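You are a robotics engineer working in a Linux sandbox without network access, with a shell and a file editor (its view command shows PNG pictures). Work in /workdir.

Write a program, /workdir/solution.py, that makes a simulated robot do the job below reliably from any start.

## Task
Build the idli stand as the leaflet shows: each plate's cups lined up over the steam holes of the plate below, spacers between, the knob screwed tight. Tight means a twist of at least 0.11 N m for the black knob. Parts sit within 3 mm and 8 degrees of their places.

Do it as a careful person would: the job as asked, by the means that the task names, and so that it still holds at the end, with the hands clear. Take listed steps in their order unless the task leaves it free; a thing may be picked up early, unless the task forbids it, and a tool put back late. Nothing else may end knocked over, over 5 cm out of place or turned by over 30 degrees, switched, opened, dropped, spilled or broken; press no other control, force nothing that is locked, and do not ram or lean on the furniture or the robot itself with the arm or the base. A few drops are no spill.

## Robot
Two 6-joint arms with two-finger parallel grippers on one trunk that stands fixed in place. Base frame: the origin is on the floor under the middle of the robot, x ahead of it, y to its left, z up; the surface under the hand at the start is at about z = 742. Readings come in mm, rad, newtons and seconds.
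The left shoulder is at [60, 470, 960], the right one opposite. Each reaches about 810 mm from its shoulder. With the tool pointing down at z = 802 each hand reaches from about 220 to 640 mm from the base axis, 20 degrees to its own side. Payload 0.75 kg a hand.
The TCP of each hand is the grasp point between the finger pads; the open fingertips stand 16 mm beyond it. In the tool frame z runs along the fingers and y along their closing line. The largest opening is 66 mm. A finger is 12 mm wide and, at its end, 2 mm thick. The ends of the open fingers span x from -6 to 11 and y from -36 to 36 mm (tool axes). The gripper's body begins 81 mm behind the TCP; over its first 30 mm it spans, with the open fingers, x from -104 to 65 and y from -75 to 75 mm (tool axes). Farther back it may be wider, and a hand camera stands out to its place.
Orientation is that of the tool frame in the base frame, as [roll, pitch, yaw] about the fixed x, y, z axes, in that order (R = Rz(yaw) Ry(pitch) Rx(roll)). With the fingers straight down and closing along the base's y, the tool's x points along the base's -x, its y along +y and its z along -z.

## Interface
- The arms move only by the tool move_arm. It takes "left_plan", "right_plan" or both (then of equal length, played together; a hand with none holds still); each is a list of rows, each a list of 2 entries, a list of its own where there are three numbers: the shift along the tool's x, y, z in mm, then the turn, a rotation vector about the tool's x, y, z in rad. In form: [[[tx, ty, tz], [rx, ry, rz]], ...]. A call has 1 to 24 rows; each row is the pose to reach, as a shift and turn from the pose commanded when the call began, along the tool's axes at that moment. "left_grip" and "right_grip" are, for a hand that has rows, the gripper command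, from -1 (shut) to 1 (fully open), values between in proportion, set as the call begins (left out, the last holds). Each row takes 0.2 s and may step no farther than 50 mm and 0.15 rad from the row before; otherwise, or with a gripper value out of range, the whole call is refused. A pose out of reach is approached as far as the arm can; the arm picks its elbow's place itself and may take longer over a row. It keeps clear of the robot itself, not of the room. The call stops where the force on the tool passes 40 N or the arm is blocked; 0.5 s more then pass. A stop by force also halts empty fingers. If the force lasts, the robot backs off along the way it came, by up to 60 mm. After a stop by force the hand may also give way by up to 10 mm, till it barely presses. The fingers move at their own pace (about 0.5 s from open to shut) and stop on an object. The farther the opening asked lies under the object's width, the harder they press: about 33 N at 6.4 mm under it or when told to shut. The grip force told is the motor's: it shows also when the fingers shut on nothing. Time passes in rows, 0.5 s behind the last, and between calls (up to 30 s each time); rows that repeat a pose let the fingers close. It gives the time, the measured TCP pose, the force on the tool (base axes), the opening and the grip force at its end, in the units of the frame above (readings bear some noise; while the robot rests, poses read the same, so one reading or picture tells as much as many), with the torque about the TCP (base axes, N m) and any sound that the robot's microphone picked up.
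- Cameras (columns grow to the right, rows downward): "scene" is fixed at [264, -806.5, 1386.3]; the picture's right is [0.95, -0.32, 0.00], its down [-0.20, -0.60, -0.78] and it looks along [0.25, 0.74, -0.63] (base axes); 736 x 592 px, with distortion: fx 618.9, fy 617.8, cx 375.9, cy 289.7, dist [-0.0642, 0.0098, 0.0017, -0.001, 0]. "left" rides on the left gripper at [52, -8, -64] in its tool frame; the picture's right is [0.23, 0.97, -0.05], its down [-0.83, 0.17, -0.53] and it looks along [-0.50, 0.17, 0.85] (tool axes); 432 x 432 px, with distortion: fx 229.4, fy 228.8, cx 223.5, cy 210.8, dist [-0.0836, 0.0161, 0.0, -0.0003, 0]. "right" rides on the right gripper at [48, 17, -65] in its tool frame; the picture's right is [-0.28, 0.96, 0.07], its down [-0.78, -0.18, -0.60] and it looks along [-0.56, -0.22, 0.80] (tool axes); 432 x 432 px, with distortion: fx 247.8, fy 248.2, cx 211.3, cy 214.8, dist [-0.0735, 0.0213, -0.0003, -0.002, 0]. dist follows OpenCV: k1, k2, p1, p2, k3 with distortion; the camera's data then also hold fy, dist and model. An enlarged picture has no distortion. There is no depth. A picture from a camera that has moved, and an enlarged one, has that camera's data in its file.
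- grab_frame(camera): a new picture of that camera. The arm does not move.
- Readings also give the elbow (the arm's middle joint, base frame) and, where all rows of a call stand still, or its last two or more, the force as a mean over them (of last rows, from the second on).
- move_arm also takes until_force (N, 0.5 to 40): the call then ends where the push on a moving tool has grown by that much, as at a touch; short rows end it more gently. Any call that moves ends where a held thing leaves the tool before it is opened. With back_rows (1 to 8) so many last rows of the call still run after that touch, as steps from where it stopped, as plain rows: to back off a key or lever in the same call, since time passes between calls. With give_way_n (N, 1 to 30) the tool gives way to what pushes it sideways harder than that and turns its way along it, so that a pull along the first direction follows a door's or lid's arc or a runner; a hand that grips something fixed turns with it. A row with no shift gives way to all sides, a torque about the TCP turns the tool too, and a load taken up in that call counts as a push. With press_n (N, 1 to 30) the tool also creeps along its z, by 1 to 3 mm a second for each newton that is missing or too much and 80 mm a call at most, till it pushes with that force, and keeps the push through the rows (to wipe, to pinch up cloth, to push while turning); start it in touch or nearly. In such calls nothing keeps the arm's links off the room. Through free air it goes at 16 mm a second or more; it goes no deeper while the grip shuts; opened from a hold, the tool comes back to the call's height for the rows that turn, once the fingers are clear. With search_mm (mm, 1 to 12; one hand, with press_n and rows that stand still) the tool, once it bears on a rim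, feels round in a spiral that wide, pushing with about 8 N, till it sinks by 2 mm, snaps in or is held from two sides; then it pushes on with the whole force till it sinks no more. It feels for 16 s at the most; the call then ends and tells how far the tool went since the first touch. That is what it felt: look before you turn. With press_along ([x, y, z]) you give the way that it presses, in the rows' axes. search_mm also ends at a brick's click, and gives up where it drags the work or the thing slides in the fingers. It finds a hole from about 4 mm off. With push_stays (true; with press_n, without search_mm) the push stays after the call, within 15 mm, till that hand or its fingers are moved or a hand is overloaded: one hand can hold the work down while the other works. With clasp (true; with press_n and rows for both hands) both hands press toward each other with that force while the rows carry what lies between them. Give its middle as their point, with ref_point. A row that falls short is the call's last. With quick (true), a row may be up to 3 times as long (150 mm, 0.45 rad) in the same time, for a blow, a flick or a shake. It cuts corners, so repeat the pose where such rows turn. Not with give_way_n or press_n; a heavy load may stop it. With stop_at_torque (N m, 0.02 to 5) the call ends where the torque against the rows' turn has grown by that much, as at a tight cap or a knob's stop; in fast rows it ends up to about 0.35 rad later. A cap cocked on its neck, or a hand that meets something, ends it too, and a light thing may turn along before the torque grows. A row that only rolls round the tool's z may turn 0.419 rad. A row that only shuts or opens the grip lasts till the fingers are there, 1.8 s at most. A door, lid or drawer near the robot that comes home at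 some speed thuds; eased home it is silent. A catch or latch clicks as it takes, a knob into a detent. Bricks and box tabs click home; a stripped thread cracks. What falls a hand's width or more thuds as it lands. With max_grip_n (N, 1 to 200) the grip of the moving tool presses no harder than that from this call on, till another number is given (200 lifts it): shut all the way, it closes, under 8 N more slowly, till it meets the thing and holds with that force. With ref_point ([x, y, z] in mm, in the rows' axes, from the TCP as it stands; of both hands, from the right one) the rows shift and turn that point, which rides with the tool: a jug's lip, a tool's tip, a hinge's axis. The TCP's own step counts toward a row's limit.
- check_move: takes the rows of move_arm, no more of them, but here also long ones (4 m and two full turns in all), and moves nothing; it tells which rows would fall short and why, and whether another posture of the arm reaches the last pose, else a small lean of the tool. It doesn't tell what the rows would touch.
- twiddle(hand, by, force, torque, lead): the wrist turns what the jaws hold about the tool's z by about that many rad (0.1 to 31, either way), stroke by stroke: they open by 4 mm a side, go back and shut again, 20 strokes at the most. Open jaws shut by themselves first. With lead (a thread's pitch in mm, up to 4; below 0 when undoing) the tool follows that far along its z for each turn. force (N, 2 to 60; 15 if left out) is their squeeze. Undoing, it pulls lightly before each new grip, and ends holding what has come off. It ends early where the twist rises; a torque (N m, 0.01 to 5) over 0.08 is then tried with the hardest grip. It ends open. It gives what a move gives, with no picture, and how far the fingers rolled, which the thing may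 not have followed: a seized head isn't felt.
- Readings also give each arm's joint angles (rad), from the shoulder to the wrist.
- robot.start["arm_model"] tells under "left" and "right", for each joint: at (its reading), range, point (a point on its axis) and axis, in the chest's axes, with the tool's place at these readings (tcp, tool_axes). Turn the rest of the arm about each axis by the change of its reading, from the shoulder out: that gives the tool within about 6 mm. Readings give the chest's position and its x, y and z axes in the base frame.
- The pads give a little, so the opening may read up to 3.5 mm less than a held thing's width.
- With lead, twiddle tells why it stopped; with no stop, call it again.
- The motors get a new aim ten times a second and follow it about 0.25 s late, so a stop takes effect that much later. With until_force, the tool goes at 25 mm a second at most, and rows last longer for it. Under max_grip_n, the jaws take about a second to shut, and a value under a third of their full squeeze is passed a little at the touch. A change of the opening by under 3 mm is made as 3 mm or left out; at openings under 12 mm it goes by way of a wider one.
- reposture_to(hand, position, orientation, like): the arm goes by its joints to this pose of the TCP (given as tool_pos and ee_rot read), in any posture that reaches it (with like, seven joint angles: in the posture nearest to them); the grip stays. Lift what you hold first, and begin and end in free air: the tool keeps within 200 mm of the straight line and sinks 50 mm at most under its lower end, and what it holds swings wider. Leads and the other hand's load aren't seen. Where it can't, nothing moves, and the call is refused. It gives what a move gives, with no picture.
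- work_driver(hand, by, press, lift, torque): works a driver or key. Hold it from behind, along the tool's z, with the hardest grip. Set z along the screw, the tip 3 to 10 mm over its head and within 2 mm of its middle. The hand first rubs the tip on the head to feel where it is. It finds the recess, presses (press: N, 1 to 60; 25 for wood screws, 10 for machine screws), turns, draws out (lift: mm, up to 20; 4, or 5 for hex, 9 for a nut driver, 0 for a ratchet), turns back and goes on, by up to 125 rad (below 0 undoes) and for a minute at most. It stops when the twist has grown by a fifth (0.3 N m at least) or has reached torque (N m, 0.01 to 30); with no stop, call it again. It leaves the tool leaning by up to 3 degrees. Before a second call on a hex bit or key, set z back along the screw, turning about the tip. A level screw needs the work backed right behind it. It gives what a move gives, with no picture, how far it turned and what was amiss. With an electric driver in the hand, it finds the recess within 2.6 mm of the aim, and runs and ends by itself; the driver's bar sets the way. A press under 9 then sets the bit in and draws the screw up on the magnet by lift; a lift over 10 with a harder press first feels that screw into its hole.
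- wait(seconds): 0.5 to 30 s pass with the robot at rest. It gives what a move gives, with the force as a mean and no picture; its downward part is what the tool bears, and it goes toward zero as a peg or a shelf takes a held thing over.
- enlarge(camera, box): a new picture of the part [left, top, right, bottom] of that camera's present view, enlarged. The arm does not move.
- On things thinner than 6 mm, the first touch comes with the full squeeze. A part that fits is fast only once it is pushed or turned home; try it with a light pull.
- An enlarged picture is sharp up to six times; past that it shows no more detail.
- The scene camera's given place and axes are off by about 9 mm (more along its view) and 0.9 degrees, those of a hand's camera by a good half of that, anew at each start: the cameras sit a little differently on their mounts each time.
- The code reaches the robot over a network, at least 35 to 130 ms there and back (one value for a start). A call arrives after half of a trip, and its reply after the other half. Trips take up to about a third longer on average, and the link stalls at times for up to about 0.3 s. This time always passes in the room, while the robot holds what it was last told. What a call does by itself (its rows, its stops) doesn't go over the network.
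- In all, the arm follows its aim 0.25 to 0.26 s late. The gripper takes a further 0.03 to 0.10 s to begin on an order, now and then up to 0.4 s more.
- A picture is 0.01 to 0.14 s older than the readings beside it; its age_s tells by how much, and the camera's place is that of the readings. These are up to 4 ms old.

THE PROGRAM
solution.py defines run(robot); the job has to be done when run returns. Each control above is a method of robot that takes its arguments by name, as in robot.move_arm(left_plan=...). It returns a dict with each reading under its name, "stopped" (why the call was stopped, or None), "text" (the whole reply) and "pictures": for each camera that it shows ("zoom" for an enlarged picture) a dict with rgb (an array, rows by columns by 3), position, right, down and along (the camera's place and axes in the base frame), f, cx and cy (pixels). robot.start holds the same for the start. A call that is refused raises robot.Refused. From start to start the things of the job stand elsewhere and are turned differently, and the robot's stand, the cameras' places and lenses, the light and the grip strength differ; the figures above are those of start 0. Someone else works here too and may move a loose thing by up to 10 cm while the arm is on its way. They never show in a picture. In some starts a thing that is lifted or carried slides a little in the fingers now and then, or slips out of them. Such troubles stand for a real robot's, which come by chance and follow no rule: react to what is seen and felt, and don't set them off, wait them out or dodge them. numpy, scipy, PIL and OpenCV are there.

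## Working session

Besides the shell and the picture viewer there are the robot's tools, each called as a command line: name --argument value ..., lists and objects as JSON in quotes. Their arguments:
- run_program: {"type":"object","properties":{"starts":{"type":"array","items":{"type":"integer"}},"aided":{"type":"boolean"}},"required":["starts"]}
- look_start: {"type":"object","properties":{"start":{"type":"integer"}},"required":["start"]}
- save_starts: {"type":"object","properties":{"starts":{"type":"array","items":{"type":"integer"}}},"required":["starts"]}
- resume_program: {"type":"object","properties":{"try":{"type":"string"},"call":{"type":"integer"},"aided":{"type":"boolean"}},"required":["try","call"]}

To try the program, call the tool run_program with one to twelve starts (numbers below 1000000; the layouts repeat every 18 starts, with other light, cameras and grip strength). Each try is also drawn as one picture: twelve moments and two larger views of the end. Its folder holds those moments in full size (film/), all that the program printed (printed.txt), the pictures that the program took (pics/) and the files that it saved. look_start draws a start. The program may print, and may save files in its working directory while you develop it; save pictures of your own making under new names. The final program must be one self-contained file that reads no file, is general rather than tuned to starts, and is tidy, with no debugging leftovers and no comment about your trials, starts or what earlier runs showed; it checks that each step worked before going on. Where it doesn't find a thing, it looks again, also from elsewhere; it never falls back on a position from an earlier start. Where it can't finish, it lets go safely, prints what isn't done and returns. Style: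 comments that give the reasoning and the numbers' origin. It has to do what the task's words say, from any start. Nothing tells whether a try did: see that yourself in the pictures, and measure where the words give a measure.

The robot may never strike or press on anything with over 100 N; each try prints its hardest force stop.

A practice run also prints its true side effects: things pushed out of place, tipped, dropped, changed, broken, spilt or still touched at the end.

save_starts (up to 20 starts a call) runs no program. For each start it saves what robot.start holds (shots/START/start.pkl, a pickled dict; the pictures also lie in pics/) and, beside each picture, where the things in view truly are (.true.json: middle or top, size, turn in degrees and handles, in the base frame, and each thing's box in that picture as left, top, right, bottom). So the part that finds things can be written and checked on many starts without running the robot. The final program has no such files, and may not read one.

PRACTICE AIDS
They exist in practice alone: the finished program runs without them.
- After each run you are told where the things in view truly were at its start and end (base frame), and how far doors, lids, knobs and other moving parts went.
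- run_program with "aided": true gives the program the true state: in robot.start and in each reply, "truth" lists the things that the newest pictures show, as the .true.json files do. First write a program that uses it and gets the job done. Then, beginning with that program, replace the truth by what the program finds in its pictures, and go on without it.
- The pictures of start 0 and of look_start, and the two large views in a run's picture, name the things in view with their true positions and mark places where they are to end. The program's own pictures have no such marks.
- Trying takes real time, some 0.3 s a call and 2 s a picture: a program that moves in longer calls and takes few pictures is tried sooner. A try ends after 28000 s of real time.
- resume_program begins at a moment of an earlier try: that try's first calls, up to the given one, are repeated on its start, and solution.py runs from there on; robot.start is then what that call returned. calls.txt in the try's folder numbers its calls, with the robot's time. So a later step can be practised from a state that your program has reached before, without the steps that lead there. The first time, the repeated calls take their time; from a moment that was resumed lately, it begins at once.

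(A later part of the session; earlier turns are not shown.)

```bash
cd /workdir && ls -la . src dev runs | head -120 && cat mk.sh && wc -l src/*
```

```text
.:
total 116
drwxr-xr-x 10 agent agent  4096 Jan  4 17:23 .
drwxr-xr-x 22 root  root   4096 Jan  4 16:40 ..
drwxr-xr-x  2 agent agent  4096 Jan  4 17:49 __pycache__
drwxr-xr-x  2 agent agent  4096 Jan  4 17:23 cache
drwxr-xr-x  2 agent agent  4096 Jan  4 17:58 dev
-rwxr-xr-x  1 agent agent   160 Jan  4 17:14 mk.sh
drwxr-xr-x  2 agent agent  4096 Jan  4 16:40 pics
drwxr-xr-x 30 agent agent  4096 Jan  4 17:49 runs
drwxr-xr-x 20 agent agent  4096 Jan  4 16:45 shots
-rw-r--r--  1 agent agent 66093 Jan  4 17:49 solution.py
drwxr-xr-x  2 agent agent  4096 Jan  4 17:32 src
drwxr-xr-x  3 agent agent  4096 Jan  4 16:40 start0

dev:
total 59760
drwxr-xr-x  2 agent agent     4096 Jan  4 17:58 .
drwxr-xr-x 10 agent agent     4096 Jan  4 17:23 ..
-rw-r--r--  1 agent agent     3354 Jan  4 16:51 base0.py
-rw-r--r--  1 agent agent   391314 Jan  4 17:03 cal.pkl
-rw-r--r--  1 agent agent     2028 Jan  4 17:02 cal0.py
-rw-r--r--  1 agent agent     3148 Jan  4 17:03 cal1.py
-rw-r--r--  1 agent agent     1469 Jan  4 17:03 cal2.py
-rw-r--r--  1 agent agent     1494 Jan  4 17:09 cal3.py
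-rw-r--r--  1 agent agent     3920 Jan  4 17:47 cal4.py
-rw-r--r--  1 agent agent     2027 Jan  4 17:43 dbg.py
-rw-r--r--  1 agent agent     3033 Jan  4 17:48 dbg2.py
-rw-r--r--  1 agent agent      532 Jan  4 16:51 e1.py
-rw-r--r--  1 agent agent      820 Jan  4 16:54 e2.py
-rw-r--r--  1 agent agent     1652 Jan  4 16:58 e3.py
-rw-r--r--  1 agent agent     2418 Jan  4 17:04 e4.py
-rw-r--r--  1 agent agent     3271 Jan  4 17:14 e5.py
-rw-r--r--  1 agent agent     6406 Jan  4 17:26 e6.py
-rw-r--r--  1 agent agent     3929 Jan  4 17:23 e7.py
-rw-r--r--  1 agent agent      786 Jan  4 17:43 e8.py
-rw-r--r--  1 agent agent      343 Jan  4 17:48 ed.py
-rw-r--r--  1 agent agent   100571 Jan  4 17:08 fing.pkl
-rw-r--r--  1 agent agent     1304 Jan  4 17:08 fing.py
-rw-r--r--  1 agent agent     1731 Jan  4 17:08 fing2.py
-rw-r--r--  1 agent agent      841 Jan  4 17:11 g2.py
-rw-r--r--  1 agent agent     1529 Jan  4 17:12 g3.py
-rw-r--r--  1 agent agent     1264 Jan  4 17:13 g4.py
-rw-r--r--  1 agent agent      737 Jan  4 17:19 g5.py
-rw-r--r--  1 agent agent     1241 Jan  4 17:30 g6.py
-rw-r--r--  1 agent agent      661 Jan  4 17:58 g7.py
-rw-r--r--  1 agent agent     1538 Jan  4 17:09 geo.py
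-rw-r--r--  1 agent agent     1632 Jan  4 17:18 lib.py
-rw-r--r--  1 agent agent      620 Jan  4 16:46 mont.py
-rw-r--r--  1 agent agent     1198 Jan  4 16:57 plot.py
-rw-r--r--  1 agent agent      405 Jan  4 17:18 sv.py
-rw-r--r--  1 agent agent     2115 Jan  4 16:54 v0.py
-rw-r--r--  1 agent agent 60556035 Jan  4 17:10 views.pkl

runs:
total 120
drwxr-xr-x 30 agent agent 4096 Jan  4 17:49 .
drwxr-xr-x 10 agent agent 4096 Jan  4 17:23 ..
drwxr-xr-x  4 agent agent 4096 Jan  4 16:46 002_start0
drwxr-xr-x  4 agent agent 4096 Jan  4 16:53 003_start0
drwxr-xr-x  4 agent agent 4096 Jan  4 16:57 004_start0
drwxr-xr-x  4 agent agent 4096 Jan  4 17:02 005_start0
drwxr-xr-x  4 agent agent 4096 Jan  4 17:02 005_start14
drwxr-xr-x  4 agent agent 4096 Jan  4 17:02 005_start7
drwxr-xr-x  4 agent agent 4096 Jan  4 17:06 006_start0
drwxr-xr-x  4 agent agent 4096 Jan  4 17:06 006_start1
drwxr-xr-x  4 agent agent 4096 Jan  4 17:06 006_start13
drwxr-xr-x  4 agent agent 4096 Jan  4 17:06 006_start15
drwxr-xr-x  4 agent agent 4096 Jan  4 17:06 006_start2
drwxr-xr-x  4 agent agent 4096 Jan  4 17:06 006_start9
drwxr-xr-x  4 agent agent 4096 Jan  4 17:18 007_start0
drwxr-xr-x  4 agent agent 4096 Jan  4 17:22 008_start0
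drwxr-xr-x  4 agent agent 4096 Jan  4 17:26 009_start0
drwxr-xr-x  4 agent agent 4096 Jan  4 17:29 010_start0
drwxr-xr-x  4 agent agent 4096 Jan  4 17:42 011_start0
drwxr-xr-x  4 agent agent 4096 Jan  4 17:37 011_start1
drwxr-xr-x  4 agent agent 4096 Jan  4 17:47 012_start0
drwxr-xr-x  4 agent agent 4096 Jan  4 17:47 012_start3
drwxr-xr-x  4 agent agent 4096 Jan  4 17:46 012_start5
drwxr-xr-x  4 agent agent 4096 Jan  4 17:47 012_start8
drwxr-xr-x  4 agent agent 4096 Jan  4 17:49 013_start0
drwxr-xr-x  4 agent agent 4096 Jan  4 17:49 013_start1
drwxr-xr-x  4 agent agent 4096 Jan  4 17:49 013_start2
drwxr-xr-x  4 agent agent 4096 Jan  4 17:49 013_start3
drwxr-xr-x  4 agent agent 4096 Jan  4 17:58 014_start1
drwxr-xr-x  4 agent agent 4096 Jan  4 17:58 014_start2

src:
total 88
drwxr-xr-x  2 agent agent  4096 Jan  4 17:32 .
drwxr-xr-x 10 agent agent  4096 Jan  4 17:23 ..
-rw-r--r--  1 agent agent  4271 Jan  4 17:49 10_geom.py
-rw-r--r--  1 agent agent  8459 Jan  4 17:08 20_view.py
-rw-r--r--  1 agent agent  5192 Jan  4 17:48 30_parts.py
-rw-r--r--  1 agent agent 12275 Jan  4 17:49 40_arm.py
-rw-r--r--  1 agent agent  9159 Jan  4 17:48 50_table.py
-rw-r--r--  1 agent agent  7442 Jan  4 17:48 60_plan.py
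-rw-r--r--  1 agent agent  4250 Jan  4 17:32 70_hand.py
-rw-r--r--  1 agent agent  9985 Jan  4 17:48 80_job.py
#!/bin/bash
# mk.sh [dev files...]: builds solution.py
cd /workdir; cat src/[1-9]*.py "$@" > solution.py; python -m py_compile solution.py && wc -l solution.py
  125 src/10_geom.py
  167 src/20_view.py
  104 src/30_parts.py
  262 src/40_arm.py
  196 src/50_table.py
  132 src/60_plan.py
   83 src/70_hand.py
  225 src/80_job.py
 1294 total
```

```bash
cd /workdir && cat src/10_geom.py src/20_view.py src/30_parts.py
```

```text
import itertools

import cv2
import numpy as np
from scipy import ndimage
from scipy.optimize import least_squares
from scipy.spatial.transform import Rotation

# ---------------------------------------------------------------- geometry
# Poses are 4 x 4 matrices in the base frame; lengths are mm, angles rad.

UP = np.array([0.0, 0.0, 1.0])


def rot(vector):
    return Rotation.from_rotvec(np.asarray(vector, float)).as_matrix()


def rotvec(matrix):
    return Rotation.from_matrix(matrix[:3, :3]).as_rotvec()


def rot_y(angle):
    c, s = np.cos(angle), np.sin(angle)
    return np.array([[c, 0, s], [0, 1, 0], [-s, 0, c]])


def rot_z(angle):
    c, s = np.cos(angle), np.sin(angle)
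    return np.array([[c, -s, 0], [s, c, 0], [0, 0, 1]])


def pose(rotation, position):
    result = np.eye(4)
    result[:3, :3], result[:3, 3] = rotation, position
    return result


def inverse(frame):
    return pose(frame[:3, :3].T, -frame[:3, :3].T @ frame[:3, 3])


def apply(frame, points):
    return np.asarray(points, float) @ frame[:3, :3].T + frame[:3, 3]


def shifted(frame, shift):
    return pose(frame[:3, :3], frame[:3, 3] + shift)


def nudged(frame, step):
    """The frame moved by step = (shift, rotation vector) in its own axes."""
    return frame @ pose(rot(step[3:]), step[:3])


def length(vectors):
    return np.linalg.norm(vectors, axis=-1)


def unit(vectors):
    return vectors / np.maximum(length(vectors), 1e-9)[..., None]


def wrap(angle, period=2 * np.pi):
    return (angle + period / 2) % period - period / 2


def bearing(vector):
    return np.arctan2(vector[1], vector[0])


def lean(frame):
    """Angle between a frame's z axis and the vertical."""
    return np.arccos(np.clip(frame[2, 2], -1, 1))


def pointing_down(yaw, tilt=0.0):
    """Tool axes for fingers that point down and by `tilt` towards the bearing
    `yaw`. The closing line stays level; the camera looks towards `yaw`."""
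    return rot_z(yaw) @ rot_y(np.pi - tilt)


class Chain:
    """One arm's kinematics: waist, shoulder, elbow and a spherical wrist.
    Lengths and joint ranges come from the robot's arm model."""

    def __init__(self, start, hand):
        model = start["arm_model"][hand]
        shoulder, elbow, wrist = np.array(model["point"])[[1, 3, 5]]
        self.shoulder = shoulder + start["chest position"]
        self.upper = length(elbow - shoulder)
        self.fore = length(wrist - elbow)
        self.hand = length(model["tcp"] - wrist)
        # The upper arm is cranked: it leans more than its joint angle says.
        self.crank = np.arccos((elbow - shoulder)[2] / self.upper) - model["at"][1]
        self.ranges = np.array(model["range"])[[0, 1, 3, 4, 5, 6]]

    def forward(self, q):
        waist = rot_z(q[0])
        fore = waist @ rot_y(q[1] + q[2])
        tool = fore @ rot_z(q[3]) @ rot_y(q[4]) @ rot_z(q[5])
        elbow = self.shoulder + self.upper * (waist @ rot_y(q[1] + self.crank))[:, 2]
        return pose(tool, elbow + self.fore * fore[:, 2] + self.hand * tool[:, 2])

    def joints(self, tool, least_bend=0.0):
        """Elbow-up joint angles. Out of reach, the wrist stays short of its
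        place, with the elbow bent by `least_bend`."""
        wrist = tool[:3, 3] - self.hand * tool[:3, 2] - self.shoulder
        cosine = (wrist @ wrist - self.upper**2 - self.fore**2) / (2 * self.upper * self.fore)
        bend = max(np.arccos(np.clip(cosine, -1, 1)), least_bend)
        upper = np.arctan2(length(wrist[:2]), wrist[2]) - np.arctan2(
            self.fore * np.sin(bend), self.upper + self.fore * np.cos(bend))
        waist = bearing(wrist)
        rest = (rot_z(waist) @ rot_y(upper + bend)).T @ tool[:3, :3]
        return np.array([waist, upper - self.crank, bend + self.crank,
                         np.arctan2(rest[1, 2], rest[0, 2]),
                         np.arccos(np.clip(rest[2, 2], -1, 1)),
                         np.arctan2(rest[2, 1], -rest[2, 0])])

    def slack(self, q):
        """How far (rad) the joints are from their ends and from the singular
        postures, a straight elbow and a straight wrist."""
        ends = min((q - self.ranges[:, 0]).min(), (self.ranges[:, 1] - q).min())
        return min(ends - 0.1, q[2] - self.crank - 0.35, q[4] * np.cos(q[3]) - 0.15)


# ------------------------------------------------------------------ vision

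def ring(radius, height, count=48, centre=(0, 0), span=(0, 2 * np.pi)):
    """Outline of a level circle or arc. An outline is an array of short
    strokes: rows of (a point, a second point a little along the edge)."""
    angle = np.linspace(*span, count, endpoint=False)[:, None] + [0, 1e-3]
    radius = radius(angle) if callable(radius) else radius
    return np.stack([centre[0] + radius * np.cos(angle), centre[1] + radius * np.sin(angle),
                     np.full(angle.shape, float(height))], axis=-1)


def line(first, last, count=16):
    share = np.linspace(0.08, 0.92, count)[:, None] + [0, 1e-3]
    return np.array(first, float) + share[..., None] * np.subtract(last, first)


def flanks(radius, low, high, towards, count=16):
    """The two silhouette lines of an upright cylinder seen from a bearing."""
    side = radius * np.array([-np.sin(towards), np.cos(towards), 0])
    return np.vstack([line(sign * side + low * UP, sign * side + high * UP, count)
                      for sign in (-1, 1)])


class View:
    """An enlarged (hence undistorted) picture and the camera's true pose."""

    def __init__(self, picture, camera):
        self.camera = camera
        self.focal = picture["f"]
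        self.centre = np.array([picture["cx"], picture["cy"]])
        self.size = np.array(picture["rgb"].shape[1::-1])
        # Logarithms make contrasts independent of exposure and colour cast;
        # the 12 grey levels added keep the grain in black areas small.
        self.log = np.log(cv2.GaussianBlur(picture["rgb"].astype(np.float32), (0, 0), 0.9) + 12)
        self.light = self.log.mean(axis=2)
        self.redness = cv2.GaussianBlur(self.log[..., 0] - self.log[..., 1], (0, 0), 0.8)
        self._tensor = None

    def pixels(self, points):
        local = apply(inverse(self.camera), points)
        return self.centre + self.focal * local[..., :2] / np.maximum(local[..., 2:], 1.0)

    def rays(self, pixels):
        """Directions in the camera's own axes."""
        flat = (np.asarray(pixels, float) - self.centre) / self.focal
        return np.concatenate([flat, np.ones_like(flat[..., :1])], axis=-1)

    def on_level(self, pixels, height):
        ray, eye = self.rays(pixels) @ self.camera[:3, :3].T, self.camera[:3, 3]
        return eye + ray * (height - eye[2]) / np.minimum(ray[..., 2:], -1e-3)

    def per_mm(self, point):
        return self.focal / max(apply(inverse(self.camera), point)[2], 1.0)

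    def shows(self, pixels, border=3):
        return ((pixels > border) & (pixels < self.size - 1 - border)).all(axis=-1)

    @staticmethod
    def sample(image, pixels):
        return ndimage.map_coordinates(image, [pixels[..., 1], pixels[..., 0]], order=1,
                                       mode="nearest")

    def edge_tensor(self):
        """Edge energy and its direction as (cos, sin) of the doubled angle.
        Steel mirrors its surroundings, so an edge's sign is of no use, and
        some edges show in colour only."""
        if self._tensor is None:
            parts = np.zeros((3,) + self.light.shape, np.float32)
            for image in (self.light, 1.5 * self.redness):
                down, right = np.gradient(image)
                parts += [right**2 + down**2, right**2 - down**2, 2 * right * down]
            self._tensor = parts, 6 * np.median(parts[0]) + 1e-5
        return self._tensor

    def strokes(self, outline):
        """Pixels and unit normals of an outline given in the base frame."""
        ends = self.pixels(outline)
        along = unit(ends[:, 1] - ends[:, 0])
        return ends[:, 0], np.column_stack([-along[:, 1], along[:, 0]])

    def agreement(self, outline, shifts=np.zeros((1, 2))):
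        """For each shift in the picture, how well an outline lies on edges of
        its own direction: 1 if all of it does, about 0 by chance."""
        (energy, cos2, sin2), grain = self.edge_tensor()
        pixels, normal = self.strokes(outline)
        spots = np.rint(pixels + shifts[:, None]).astype(int)
        x, y = np.moveaxis(np.clip(spots, 0, self.size - 1), -1, 0)
        nx, ny = normal.T
        match = (cos2[y, x] * (nx**2 - ny**2) + sin2[y, x] * 2 * nx * ny) / (energy[y, x] + grain)
        return (match * self.shows(spots)).mean(axis=1)

    def best_shift(self, outline, reach):
        steps = np.arange(-reach, reach + 0.1, max(1.5, reach / 40))
        shifts = np.stack(np.meshgrid(steps, steps), axis=-1).reshape(-1, 2)
        shifts = shifts[length(shifts) <= reach + 1.1]
        return shifts[self.agreement(outline, shifts).argmax()]

    def nearest_edges(self, outline, reach):
        """For each stroke the edge pixel across it, its normal and a weight."""
        (energy, cos2, sin2), grain = self.edge_tensor()
        pixels, normal = self.strokes(outline)
        steps = np.linspace(-reach, reach, 25)
        spots = pixels[:, None] + steps[:, None] * normal[:, None]
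        nx, ny = normal.T[:, :, None]
        across = np.maximum(self.sample(cos2, spots) * (nx**2 - ny**2)
                            + self.sample(sin2, spots) * 2 * nx * ny, 0)
        across = ndimage.gaussian_filter1d(across, 0.6 / (steps[1] - steps[0]), axis=1)
        peak = np.zeros(across.shape, bool)
        peak[:, 1:-1] = (across[:, 1:-1] > across[:, :-2]) & (across[:, 1:-1] >= across[:, 2:])
        best = (peak * np.sqrt(across) * np.exp(-(steps / reach)**2)).argmax(axis=1)
        rows = np.arange(len(best))
        strength = across[rows, best] * peak[rows, best] * self.shows(pixels)
        return spots[rows, best], normal, strength / (strength + grain)

    def fit(self, outline, frame, spread, reach):
        """Moves `frame`, in which `outline` is given, until the outline lies on
        the picture's edges. `spread` is the doubt about each of the frame's six
        freedoms (0 holds one fixed), `reach` how many mm to search. Returns the
        new frame and its agreement."""
        spread = np.asarray(spread, float)
        basis = np.diag(spread)[:, spread > 0]

        def drawn(x):
            return self.pixels(apply(nudged(frame, basis @ x), outline[:, 0]))

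        x = np.zeros(basis.shape[1])
        start = apply(frame, outline)
        goal = drawn(x) + self.best_shift(start, reach * self.per_mm(start[:, 0].mean(axis=0)))
        x = least_squares(lambda x: np.r_[(drawn(x) - goal).mean(axis=0), 0.3 * x], x).x
        for window in (5, 3, 2):
            edge, normal, weight = self.nearest_edges(apply(nudged(frame, basis @ x), outline), window)

            def misfit(x):
                gap = ((drawn(x) - edge) * normal).sum(axis=1)
                return np.r_[weight * gap / np.sqrt(1 + (2.5 * gap / window)**2), x]

            x = least_squares(misfit, x, max_nfev=12).x
        frame = nudged(frame, basis @ x)
        return frame, self.agreement(apply(frame, outline))[0]

    def dark_spots(self, width):
        """Middles of compact spots of about `width` pixels that are darker in
        red than all round them: holes show black or the table's green."""
        red = self.log[..., 0]
        size = int(2.6 * width) | 1
        depth = cv2.morphologyEx(red, cv2.MORPH_BLACKHAT, np.ones((size, size), np.uint8))
        spots = []
        # Several thresholds, so that a hole still parts from a shadow near it.
        for level in (0.5, 0.33, 0.2):
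            count, labels, stats, middles = cv2.connectedComponentsWithStats(
                (depth > level).astype(np.uint8))
            for index in range(1, count):
                x, y, w, h, area = stats[index]
                if not 0.08 * width**2 < area < 5 * width**2 or area < 4:
                    continue
                if any(length(middles[index] - spot) < 0.7 * width for spot in spots):
                    continue
                rows, columns = np.nonzero(labels[y:y + h, x:x + w] == index)
                variances = np.linalg.eigvalsh(np.cov(columns, rows)) + 1 / 12
                # A full ellipse has the area 4 pi times its two deviations.
                if area > 0.85 * 4 * np.pi * np.sqrt(variances.prod()) \
                        and variances[1] < 16 * variances[0]:
                    weight = np.minimum(depth[rows + y, columns + x] - level, 0.15)
                    spots.append(np.array([x, y]) + weight @ np.c_[columns, rows] / weight.sum())
        return np.array(spots).reshape(-1, 2)


# ------------------------------------------------------------------- parts
# Proportions measured in enlarged pictures, for a plate 148 mm across. A set
# is some percent larger or smaller as a whole; the survey measures by how much.

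PLATE_RADIUS, CUP_DEPTH, HUB_HEIGHT, HUB_BELOW = 74.0, 11.0, 10.0, 3.0
SPACER_RADIUS, SPACER_HEIGHT = 9.0, 16.0
KNOB_RADIUS, KNOB_HEIGHT, NECK_RADIUS, NECK_HEIGHT = 15.15, 27.0, 10.0, 10.0
FOOT_RADIUS, COLLAR_TOP, ROD_RADIUS, ROD_TOP, THREAD_LENGTH = 54.0, 22.0, 3.0, 137.0, 15.2

# A plate's frame lies on top of its sheet, x towards a group of steam holes.
# Nine steam holes, and last the mouth of the hub's bore.
HOLES = np.array([rot_z(np.radians(group + angle)) @ [radius, 0, 0] for group in (0, 120, 240)
                  for radius, angle in ((40, 0), (56, 9), (56, -9))] + [HUB_HEIGHT * UP])

# The middle of a fingertip's end edge, in the tool's frame, fingers shut.
TIP = np.array([3.7, 0.0, 15.8])


def fingertip_outline(side):
    """The end edge of a finger and the two edges that run back from it."""
    near, far = np.array([4.7, 0, 0]), np.array([-4.7, 0, 0])
    outer = near + [0, 1.4 * side, 0]
    return np.vstack([line(near, far), line(outer, outer + [4.4, 8 * side, -20]),
                      line(far, far + [-4.2, 1.2 * side, -12])])


def match_holes(view, spots, guess, scale, tolerance):
    """Fits the hole pattern to dark spots, from a guess that is good to
    `tolerance` mm. Returns the plate's pose and the number of holes matched."""
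    per_mm, model = view.per_mm(guess[:3, 3]), HOLES * scale
    for allowed in (tolerance * per_mm, max(per_mm, 1.5), max(0.3 * per_mm, 0.8)):
        gaps = length(view.pixels(apply(guess, model))[:, None] - spots)
        hit = gaps.min(axis=1, initial=np.inf) < allowed
        if hit.sum() < 5:
            return guess, 0
        seen = spots[gaps.argmin(axis=1)[hit]]
        step = least_squares(
            lambda x: np.r_[(view.pixels(apply(nudged(guess, x), model[hit])) - seen).ravel(),
                            x[:3] / 100, x[3:]],
            np.zeros(6), loss="soft_l1", f_scale=0.3, x_scale=[1, 1, 1, .02, .02, .02]).x
        guess = nudged(guess, step)
    return guess, hit.sum()


def find_plate(view, near, scale, within):
    """The pose of a plate whose middle is about `within` mm of `near`, or None.
    Any three spots that form the 17.6 mm triangle of a hole group propose one."""
    spots = view.dark_spots(4.8 * view.per_mm(near))
    flat = view.on_level(spots, near[2])
    close = length(flat - near) < within + PLATE_RADIUS
    spots, flat = spots[close], flat[close]
    paired = np.abs(length(flat[:, None] - flat) / (17.6 * scale) - 1) < 0.3
    best, most = None, 5
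    for first in range(len(flat)):
        for others in itertools.combinations(np.flatnonzero(paired[first]), 2):
            outward = unit(flat[list(others)].mean(axis=0) - flat[first])
            middle = flat[first] - 40 * scale * outward
            if not paired[others] or length(middle - near) > within + 10:
                continue
            found, count = match_holes(view, spots, pose(rot_z(bearing(outward)), middle), scale, 8)
            if count > most and lean(found) < 0.5:
                best, most = found, count
            if most >= 9:
                return best
    return best



def lobes(angle):
    return KNOB_RADIUS + 0.72 * np.cos(8 * angle)


def outline_of(kind, towards):
    """The edges of an upright part that show from the bearing `towards`. The
    part's frame lies in the middle of its underside."""
    front = (towards - 1.3, towards + 1.3)
    if kind == "plate":
        return np.vstack([ring(2.5, 0, 10, hole) for hole in HOLES[:9]]
                         + [ring(26.8, 0, 20, -1.04 * hole) for hole in HOLES[:9:3]]
                         + [ring(PLATE_RADIUS, 4.0, 72), ring(3.8, HUB_HEIGHT, 24)])
    if kind == "spacer":
        return np.vstack([ring(SPACER_RADIUS, SPACER_HEIGHT), ring(4.8, SPACER_HEIGHT, 20),
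                          ring(SPACER_RADIUS, 0, 12, span=front)])
    if kind == "rod":
        return np.vstack([flanks(2.9, -THREAD_LENGTH, -1.2, towards), ring(2.0, 0, 16),
                          ring(2.9, -THREAD_LENGTH, 10, span=front)])
    if kind == "knob":
        return np.vstack([ring(lobes, 23.8, 96), ring(lobes, NECK_HEIGHT, span=front),
                          ring(lambda angle: 0.82 * lobes(angle), KNOB_HEIGHT, 40)])
    return np.vstack([ring(FOOT_RADIUS, 3.0, 64), ring(9.0, COLLAR_TOP, 20),
                      flanks(ROD_RADIUS, COLLAR_TOP, ROD_TOP, towards)])


def find_upright(view, kind, near, scale, within):
    """The pose of a part that stands within `within` mm of `near`, or None."""
    if kind == "plate":
        return find_plate(view, near, scale, within)
    towards = bearing(view.camera[:3, 3] - near)
    yaws, turn = (np.arange(4) * np.pi / 16, 0.2) if kind == "knob" else ([0.0], 0.0)
    fits = [view.fit(scale * outline_of(kind, towards - yaw), pose(rot_z(yaw), near),
                     [30, 30, 0, 0, 0, turn], within) for yaw in yaws]
    frame, agreement = max(fits, key=lambda fit: fit[1])
    return frame if agreement > 0.55 else None
```

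```bash
cd /workdir && cat src/40_arm.py src/50_table.py
```

```text
# -------------------------------------------------------------------- arms

FULL_OPENING = 66.0
PICTURE_SIDE = 432


class Trouble(Exception):
    """A step did not work; the hands let go and the table is looked over anew."""


def tool_at(place, yaw, tilt, point=TIP):
    axes = pointing_down(yaw, tilt)
    return pose(axes, place - axes @ point)


def camera_pose(picture):
    axes = np.column_stack([picture["right"], picture["down"], picture["along"]])
    return pose(Rotation.from_matrix(axes).as_matrix(), picture["position"])


class Arm:
    """One arm and its camera, in true poses. The readings are off mainly by
    the joints' zero errors, which `Survey` measures and stores here."""

    def __init__(self, robot, hand):
        self.robot, self.hand = robot, hand
        self.side = 1 if hand == "left" else -1
        self.chain = Chain(robot.start, hand)
        self.zero_errors, self.base = np.zeros(6), np.eye(4)
        self.lens = robot.start["pictures"][hand]
        self.read(robot.start)
        self.given_mount = inverse(self.reading) @ camera_pose(self.lens)
        self.mount = self.given_mount
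        self.command = self.reading

    def read(self, reply):
        self.reading = pose(Rotation.from_euler("xyz", reply[self.hand + "_ee_rot"]).as_matrix(),
                            reply[self.hand + "_tool_pos"])
        self.opening = reply[self.hand + "_gripper_width"]
        return reply

    def true_pose(self, reading):
        return self.base @ self.chain.forward(self.chain.joints(reading) + self.zero_errors)

    def joints_for(self, tool):
        return self.chain.joints(inverse(self.base) @ tool, 0.25) - self.zero_errors

    def slack(self, tool):
        return self.chain.slack(self.joints_for(tool))

    @property
    def tool(self):
        return self.true_pose(self.reading)

    @property
    def camera(self):
        return self.tool @ self.mount

    def outward(self, point):
        return bearing(point[:2] - self.chain.shoulder[:2])

    def send(self, commands, opening=None, **options):
        """Plays commanded poses, 24 rows to a call."""
        if opening is not None:
            options[self.hand + "_grip"] = float(np.clip(2 * opening / FULL_OPENING - 1, -1, 1))
        for first in range(0, len(commands), 24):
            batch = commands[first:first + 24]
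            steps = [inverse(self.command) @ command for command in batch]
            options[self.hand + "_plan"] = [[s[:3, 3].tolist(), rotvec(s).tolist()] for s in steps]
            reply = self.read(self.robot.move_arm(**options))
            self.command = batch[-1]
            if reply["stopped"]:
                self.command = self.reading
                raise Trouble(f"the {self.hand} arm was stopped: {reply['stopped']}")
        return reply

    def reposture(self, tool):
        """Goes to a pose in free air, after which the command is known exactly."""
        self.command = self.chain.forward(self.joints_for(tool))
        mirror = np.array([-self.side, 1, 1, -self.side, 1, -self.side])
        self.read(self.robot.reposture_to(
            hand=self.hand, position=self.command[:3, 3].tolist(),
            orientation=Rotation.from_matrix(self.command[:3, :3]).as_euler("xyz").tolist(),
            like=np.insert(mirror * self.joints_for(tool), 2, 0).tolist()))

    def path(self, start, end, pace):
        """Rows along a straight line, `pace` mm each. The turn about the
        vertical goes the way that the joints allow and keeps a load level."""
        first, last = self.chain.joints(start), self.chain.joints(end)
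        rough = (last - first) @ [1, 0, 0, 0, 0, -1]
        yaw = rough + wrap(bearing(end[:, 1]) - bearing(start[:, 1]) - rough)
        rest = rotvec(start[:3, :3].T @ rot_z(-yaw) @ end[:3, :3])
        shift = end[:3, 3] - start[:3, 3]
        rows = int(max(length(shift) / pace, (abs(yaw) + length(rest)) / 0.1)) + 1
        return [pose(rot_z(t * yaw) @ start[:3, :3] @ rot(t * rest), start[:3, 3] + t * shift)
                for t in np.arange(1, rows + 1) / rows]

    def go(self, *goals, pace=25.0, opening=None):
        """Moves through true poses, open loop: the hand ends 2 to 25 mm low."""
        rows = [self.command]
        for goal in goals:
            rows += self.path(rows[-1], self.chain.forward(self.joints_for(goal)), pace)
        self.send(rows[1:] + rows[-1:], opening)

    def step(self, shift, pace=4.0):
        self.send(self.path(self.command, shifted(self.command, shift), pace))

    def rise(self, height, pace=10.0):
        """Straight up. Friction holds the shoulder until its command leads by
        0.03 rad; without that lead the hand would first drag 7 mm inwards."""
        joints = self.chain.joints(self.command)
        joints[1] = min(joints[1], self.chain.joints(self.reading)[1] - 0.03)
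        start = self.chain.forward(joints)
        self.send([start] + self.path(start, shifted(start, height * UP), pace))

    def lower(self, goal, point=TIP, step=2.0):
        """Straight down in short steps, which keep every joint at the same edge
        of its friction and `point` within 0.5 mm of its line. Returns False if
        something bears the hand (with some 5 N) before it is there."""
        for _ in range(80):
            gap = apply(goal, point) - apply(self.tool, point)
            if gap[2] > -0.8:
                return True
            if self.reading[2, 3] - self.command[2, 3] > 6:
                break
            self.step(np.r_[np.clip(0.5 * gap[:2], -1, 1), max(gap[2], -step)], pace=10)
        return False

    def settle(self, goal, point=TIP, across=0.6, upright=1.5, rounds=20):
        """Trims the command until `point` of the tool is where `goal` has it,
        to within `across` mm sideways and `upright` mm in height."""
        for _ in range(rounds):
            tool = self.tool
            gap = apply(goal, point) - apply(tool, point)
            turn = rotvec(goal[:3, :3] @ tool[:3, :3].T)
            if length(gap[:2]) < across and abs(gap[2]) < upright and length(turn) < 0.03:
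                return True
            turned = rot(0.6 * turn * (length(turn) > 0.015)) @ self.command[:3, :3]
            target = apply(self.command, point) + 0.8 * gap
            self.send(self.path(self.command, pose(turned, target - turned @ point), 4.0))
        return False

    def grip(self, opening, **options):
        self.send([self.command] * 4, opening, **options)

    def look(self, point=None, radius=0.0):
        """The whole picture, or the part within `radius` mm of a point."""
        box = np.array([0, 0, PICTURE_SIDE, PICTURE_SIDE])
        if point is not None:
            local = apply(inverse(self.camera), point)
            flat = local[:2] / max(local[2], 1.0)
            k1, k2 = self.lens.get("dist", (0, 0))[:2]
            spread = min(flat @ flat, 2.0)
            middle = self.lens["f"] * flat * (1 + k1 * spread + k2 * spread**2) \
                + [self.lens["cx"], self.lens["cy"]]
            # Enlarging is sharp up to six times, which is 36 px each way.
            half = np.clip(self.lens["f"] * radius * length(local) / max(local[2], 1.0)**2,
                           36, PICTURE_SIDE / 2)
            middle = np.clip(middle, half, PICTURE_SIDE - half)
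            box = np.rint(np.r_[middle - half, middle + half]).astype(int)
        picture = self.robot.enlarge(camera=self.hand, box=box.tolist())["pictures"]["zoom"]
        return View(picture, self.camera)

    def hides(self, view, pixels):
        """Which pixels the fingers, taken as wedges with 3 mm to spare, cover."""
        mask = np.zeros(view.light.shape, np.float32)
        wedge = np.array([[x, y, z] for xs, ys, z in (((-4, 12), (-3, 5), 19), ((-30, 28), (-3, 30), -45),
                                                      ((-80,), (-3, 30), -80))
                          for x in xs for y in ys]) + [0, self.opening / 2, 0]
        for side in (-1, 1):
            corners = view.pixels(apply(self.tool, wedge * [1, side, 1]))
            cv2.fillConvexPoly(mask, cv2.convexHull(corners.astype(np.int32)), 1.0)
        return view.sample(mask, pixels) > 0

    def viewpoint(self, target, height, yaw, tilts=np.arange(0, 0.75, 0.05)):
        """A tool pose at `height` that shows `target` clear of the fingers,
        with the first of `tilts` that the arm reaches."""
        for tilt in tilts:
            camera = pose(pointing_down(yaw, tilt), height * UP) @ self.mount
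            sight = camera[:3, :3] @ [0, -0.25, 1]
            seen = camera[:3, 3] + sight * (target[2] - camera[2, 3]) / sight[2]
            tool = pose(pointing_down(yaw, tilt), height * UP + target - seen)
            if self.slack(tool) > 0.1:
                break
        return tool


class Survey:
    """Self-calibration. Plates seen from many postures, and the fingertips,
    give each arm's joint zero errors and camera mount, the set's size and the
    table's height, all to some tenths of a millimetre."""

    # Doubt about an arm's six joint zeros, its camera's place and axes (the
    # robot's data sheet) and its base.
    ARM_DOUBT = np.r_[[0.05] * 6, [7.0] * 3, [0.02] * 3, [2.0] * 3, [0.01] * 2]

    def __init__(self, arms):
        self.arms = arms
        self.scale, self.table = 0.96, 742.0
        self.plates, self.sightings, self.tips = [], [], []

    def add_fingertips(self, arm):
        for side in (-1, 1):
            tip = TIP + [0, side * arm.opening / 2, 0]
            view = arm.look(apply(arm.tool, tip), 22)
            # Fitted in the camera's axes: it may move across the picture only.
            frame = pose(view.camera[:3, :3], apply(arm.tool, tip))
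            frame, agreement = view.fit(fingertip_outline(side) @ arm.mount[:3, :3], frame,
                                        [10, 10, 0, 0, 0, 0.02], 15)
            if agreement > 0.6:
                self.tips.append((arm, tip, view.rays(view.pixels(frame[:3, 3]))))

    def add_plate(self, arm, view, plate, number):
        if number == len(self.plates):
            self.plates.append([plate[0, 3], plate[1, 3], bearing(plate[:, 0])])
        seen = inverse(view.camera) @ plate
        seen[:3, 3] /= self.scale
        self.sightings.append((arm, arm.chain.joints(arm.reading), seen, number))

    def _adopt(self, x):
        for arm, part in zip(self.arms, x[:34].reshape(2, 17)):
            shoulder = pose(np.eye(3), arm.chain.shoulder)
            arm.zero_errors = part[:6]
            arm.base = nudged(shoulder, np.r_[part[12:], 0]) @ inverse(shoulder)
            arm.mount = nudged(arm.given_mount, part[6:12])
        self.scale, self.table = x[34:36]
        self.plates = list(x[36:].reshape(-1, 3))

    def _misfits(self):
        """In units of the scatter: 0.25 mm and 0.002 rad for a sighting."""
        rows = []
        for arm, q, seen, number in self.sightings:
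            x, y, yaw = self.plates[number]
            plate = arm.base @ arm.chain.forward(q + arm.zero_errors) @ arm.mount \
                @ pose(seen[:3, :3], seen[:3, 3] * self.scale)
            place = plate[:3, 3] - [x, y, self.table + CUP_DEPTH * self.scale]
            rows += [place / 0.25,
                     np.r_[plate[:2, 2], wrap(bearing(plate[:, 0]) - yaw, 2 * np.pi / 3)] / 0.002]
        for arm, tip, ray in self.tips:
            local = apply(inverse(arm.mount), tip)
            rows.append((local - ray * local[2]) / 0.2)
        return np.array(rows)

    def solve(self):
        """Returns each sighting's misfit; stray ones get little weight."""
        count = 3 * len(self.plates)
        doubt = np.r_[self.ARM_DOUBT, self.ARM_DOUBT, 0.05, 15.0, [100, 100, 1] * len(self.plates)]
        expected = np.r_[np.zeros(34), 0.96, 742.0, np.reshape(self.plates, count)]
        x, weight = expected, 1.0

        def misfit(x):
            self._adopt(x)
            return np.r_[(weight * self._misfits()).ravel(), (x - expected) / doubt]

        for limit in (20, 5, 3, 3):
            x = least_squares(misfit, x, x_scale=doubt, max_nfev=5, ftol=1e-3).x
            self._adopt(x)
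            sizes = length(self._misfits())
            weight = 1 / np.sqrt(1 + (sizes[:, None] / limit)**2)
        return sizes[:2 * len(self.sightings):2]



# ------------------------------------------------------------------- table

RADIUS = {"plate": PLATE_RADIUS, "foot": FOOT_RADIUS, "knob": 16.0, "spacer": SPACER_RADIUS}
TOP = {"plate": HUB_HEIGHT, "knob": KNOB_HEIGHT, "spacer": SPACER_HEIGHT}

# The map of the table: cells of 2 mm over all that the arms can reach.
CELL, CORNER = 2.0, np.array([150.0, -700.0])
CELLS = CORNER + CELL * np.stack(np.mgrid[:300, :700], axis=-1)

# Where a hand looks the table over, as (x, y, yaw) for the left one. The views
# overlap, since the fingers hide half of each picture.
SCAN_POSES = ((270, 430, 0.0), (450, 430, 0.0), (470, 230, -0.3), (430, 50, -0.4),
              (270, 60, -0.1), (260, 250, 0.0))
SCAN_HEIGHT = 280.0
# Clears the rod by 35 mm even when the arm sags by 25.
TRAVEL_HEIGHT = 215.0


class Part:
    def __init__(self, kind, frame):
        self.kind, self.frame = kind, frame

    @property
    def place(self):
        return self.frame[:3, 3]


class Table:
    """What lies where, and which of the table top is known to be there."""

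    def __init__(self, arms):
        self.arms = arms
        self.survey = Survey(arms)
        self.parts, self.stand, self.top_plate, self.room = [], None, None, None
        self.top = np.zeros(CELLS.shape[:2], bool)

    @property
    def height(self):
        return self.survey.table

    @property
    def scale(self):
        return self.survey.scale

    def resting(self, kind, spot):
        """The origin of an upright part that stands at `spot`."""
        return np.r_[spot[:2], self.height + (kind == "plate") * CUP_DEPTH * self.scale]

    def travel(self, arm, goal, opening=None):
        """Takes an empty hand up, across and down."""
        start = arm.tool
        above = [shifted(tool, max(self.height + TRAVEL_HEIGHT - tool[2, 3], 0) * UP)
                 for tool in (start, goal)]
        arm.go(*above[int(above[0][2, 3] < start[2, 3] + 30):], goal, pace=35, opening=opening)

    def park(self, arm):
        """Out of the other arm's way, with the table's middle in view."""
        goal = pose(pointing_down(-1.4 * arm.side, 0.55), [340, 400 * arm.side, self.height + SCAN_HEIGHT])
        if length(arm.tool[:3, 3] - goal[:3, 3]) > 40:
            self.travel(arm, goal, FULL_OPENING)

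    def tour(self):
        """Takes each arm in turn through the scan poses."""
        for arm in self.arms:
            for x, y, yaw in SCAN_POSES:
                self.travel(arm, pose(pointing_down(yaw * arm.side),
                                      [x, y * arm.side, self.height + SCAN_HEIGHT]), FULL_OPENING)
                yield arm
            self.park(arm)

    def blobs(self, arm):
        """(middle, radius) of round things in view. Steel and black plastic are
        at least 0.2 redder (in log red / green) than the green table."""
        view = arm.look()
        points = np.dstack([CELLS, np.full(CELLS.shape[:2], self.height + 10)])
        pixels = view.pixels(points)
        steep = unit(view.camera[:3, 3] - points)[..., 2] > 0.5
        valid = view.shows(pixels) & steep & ~arm.hides(view, pixels)
        if not valid.any():
            return []
        red = view.sample(view.redness, pixels)
        red -= np.percentile(red[valid], 25)
        self.top |= valid & (red < 0.06)
        # What is cut off by the picture's border or a finger has no true middle.
        depth = CELL * ndimage.distance_transform_edt(ndimage.binary_fill_holes(valid & (red > 0.1)))
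        whole = CELL * ndimage.distance_transform_edt(np.pad(valid, 1))[1:-1, 1:-1]
        found = []
        while depth.max() > 4:
            index = np.unravel_index(depth.argmax(), depth.shape)
            radius = depth[index]
            if whole[index] > radius + (4 if radius < 40 else -1):
                found.append((CELLS[index], radius))
            depth[length(CELLS - CELLS[index]) < 1.15 * radius + 6] = 0
        return found

    def sight_plate(self, arm, spot):
        near = self.resting("plate", spot)
        view = arm.look(near, PLATE_RADIUS + 12)
        plate = find_plate(view, near, self.scale, 40)
        if plate is not None:
            # Plates cannot overlap, so one within a radius is the same one.
            gaps = [length(known[:2] - plate[:2, 3]) for known in self.survey.plates]
            self.survey.add_plate(arm, view, plate, int(np.argmin(gaps + [PLATE_RADIUS])))

    def varied_viewpoint(self, arm, spot, chance):
        """A free pose of random yaw, tilt and distance that shows `spot`."""
        for _ in range(2000):
            height, turn, tilt = chance.uniform([200, -1.5, -0.5], [300, 1.5, 0.55])
            tool = arm.viewpoint(self.resting("plate", spot), self.height + height,
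                                 arm.outward(spot) + turn, [tilt])
            if 270 < tool[0, 3] < 540 and -130 < tool[1, 3] * arm.side < 420 and arm.slack(tool) > 0.15:
                return tool
        return None

    def calibrate(self):
        for arm in self.arms:
            arm.reposture(pose(pointing_down(0), [340, 440 * arm.side, self.height + SCAN_HEIGHT]))
        for arm in self.tour():
            if sum(tip[0] is arm for tip in self.survey.tips) < 4:
                self.survey.add_fingertips(arm)
            for spot, radius in self.blobs(arm):
                if 56 < radius < 90:
                    self.sight_plate(arm, spot)
        self.survey.solve()
        chance = np.random.default_rng(0)
        for arm in self.arms:
            # The third and fourth plates are the other arm's: they tie the two together.
            order = np.argsort([length(plate[:2] - arm.chain.shoulder[:2]) for plate in self.survey.plates])
            for number, count in zip(order, (4, 4, 3, 2)):
                for _ in range(count):
                    spot = self.survey.plates[number][:2]
                    tool = self.varied_viewpoint(arm, spot, chance)
                    if tool is not None:
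                        arm.go(tool, pace=35)
                        self.sight_plate(arm, spot)
            self.park(arm)
        return self.survey.solve()

    def examine(self, arm, kind, spot, within):
        near = self.resting(kind, spot)
        middle, radius = (near + 60 * UP, 85) if kind == "foot" else (near + 8 * UP, RADIUS[kind] + 8)
        return find_upright(arm.look(middle, radius + within), kind, near, self.scale, within)

    def identify(self, arm, spot, radius):
        eye, behind = arm.camera[:3, 3], np.r_[spot, self.height + 10]
        sight = unit(behind - eye)
        for part in self.parts:
            if length(np.cross(sight, part.place + 5 * UP - eye)) < RADIUS[part.kind] + 4:
                return None
        if radius > 0.8 * PLATE_RADIUS:
            # A plate that looks too large is nearer than the table: it is on the rod.
            near = eye + (behind - eye) * min(1, self.scale * PLATE_RADIUS / radius)
            frame = find_plate(arm.look(near, PLATE_RADIUS + 25), near, self.scale, 30)
            return None if frame is None else Part("plate", frame)
        for kind in ("foot", "knob", "spacer"):
            if 0.6 < radius / RADIUS[kind] < 1.4:
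                frame = self.examine(arm, kind, spot, 8 + RADIUS[kind] / 4)
                if frame is not None:
                    return Part(kind, frame)
        return None

    def scan(self):
        """Finds the loose parts and the stand: the bare foot, or else the
        highest plate."""
        self.parts = []
        for arm in self.tour():
            for spot, radius in self.blobs(arm):
                self.parts += filter(None, [self.identify(arm, spot, radius)])
        stands = [part for part in self.parts if part.kind == "foot"] or sorted(
            (part for part in self.parts if part.kind == "plate" and part.place[2] > self.height + 18),
            key=lambda part: -part.place[2])
        if not stands:
            raise Trouble("the stand is not to be seen")
        self.parts.remove(stands[0])
        self.stand = Part("foot", pose(np.eye(3), self.resting("foot", stands[0].place)))
        self.top_plate = stands[0].frame if stands[0].kind == "plate" else None
        self.room = CELL * ndimage.distance_transform_edt(
            np.pad(ndimage.binary_fill_holes(self.top), 1))[1:-1, 1:-1]

    def room_at(self, spots):
        """How far from `spots` the table top goes on in every direction."""
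        index = np.rint((np.asarray(spots)[..., :2] - CORNER) / CELL).astype(int)
        return self.room[tuple(np.moveaxis(np.clip(index, 0, np.array(self.room.shape) - 1), -1, 0))]

    def obstacles(self, but=()):
        """Upright cylinders round all that stands here: rows of x, y, radius, top."""
        rows = [[*part.place[:2], RADIUS[part.kind], part.place[2] + TOP[part.kind]]
                for part in self.parts if part not in but]
        if self.stand not in but:
            x, y, z = self.stand.place
            rows += [[x, y, FOOT_RADIUS, z + 12], [x, y, 25, z + ROD_TOP]]
            if self.top_plate is not None:
                rows.append([x, y, PLATE_RADIUS, self.top_plate[2, 3] + HUB_HEIGHT])
        return np.reshape(rows, (-1, 4))
```

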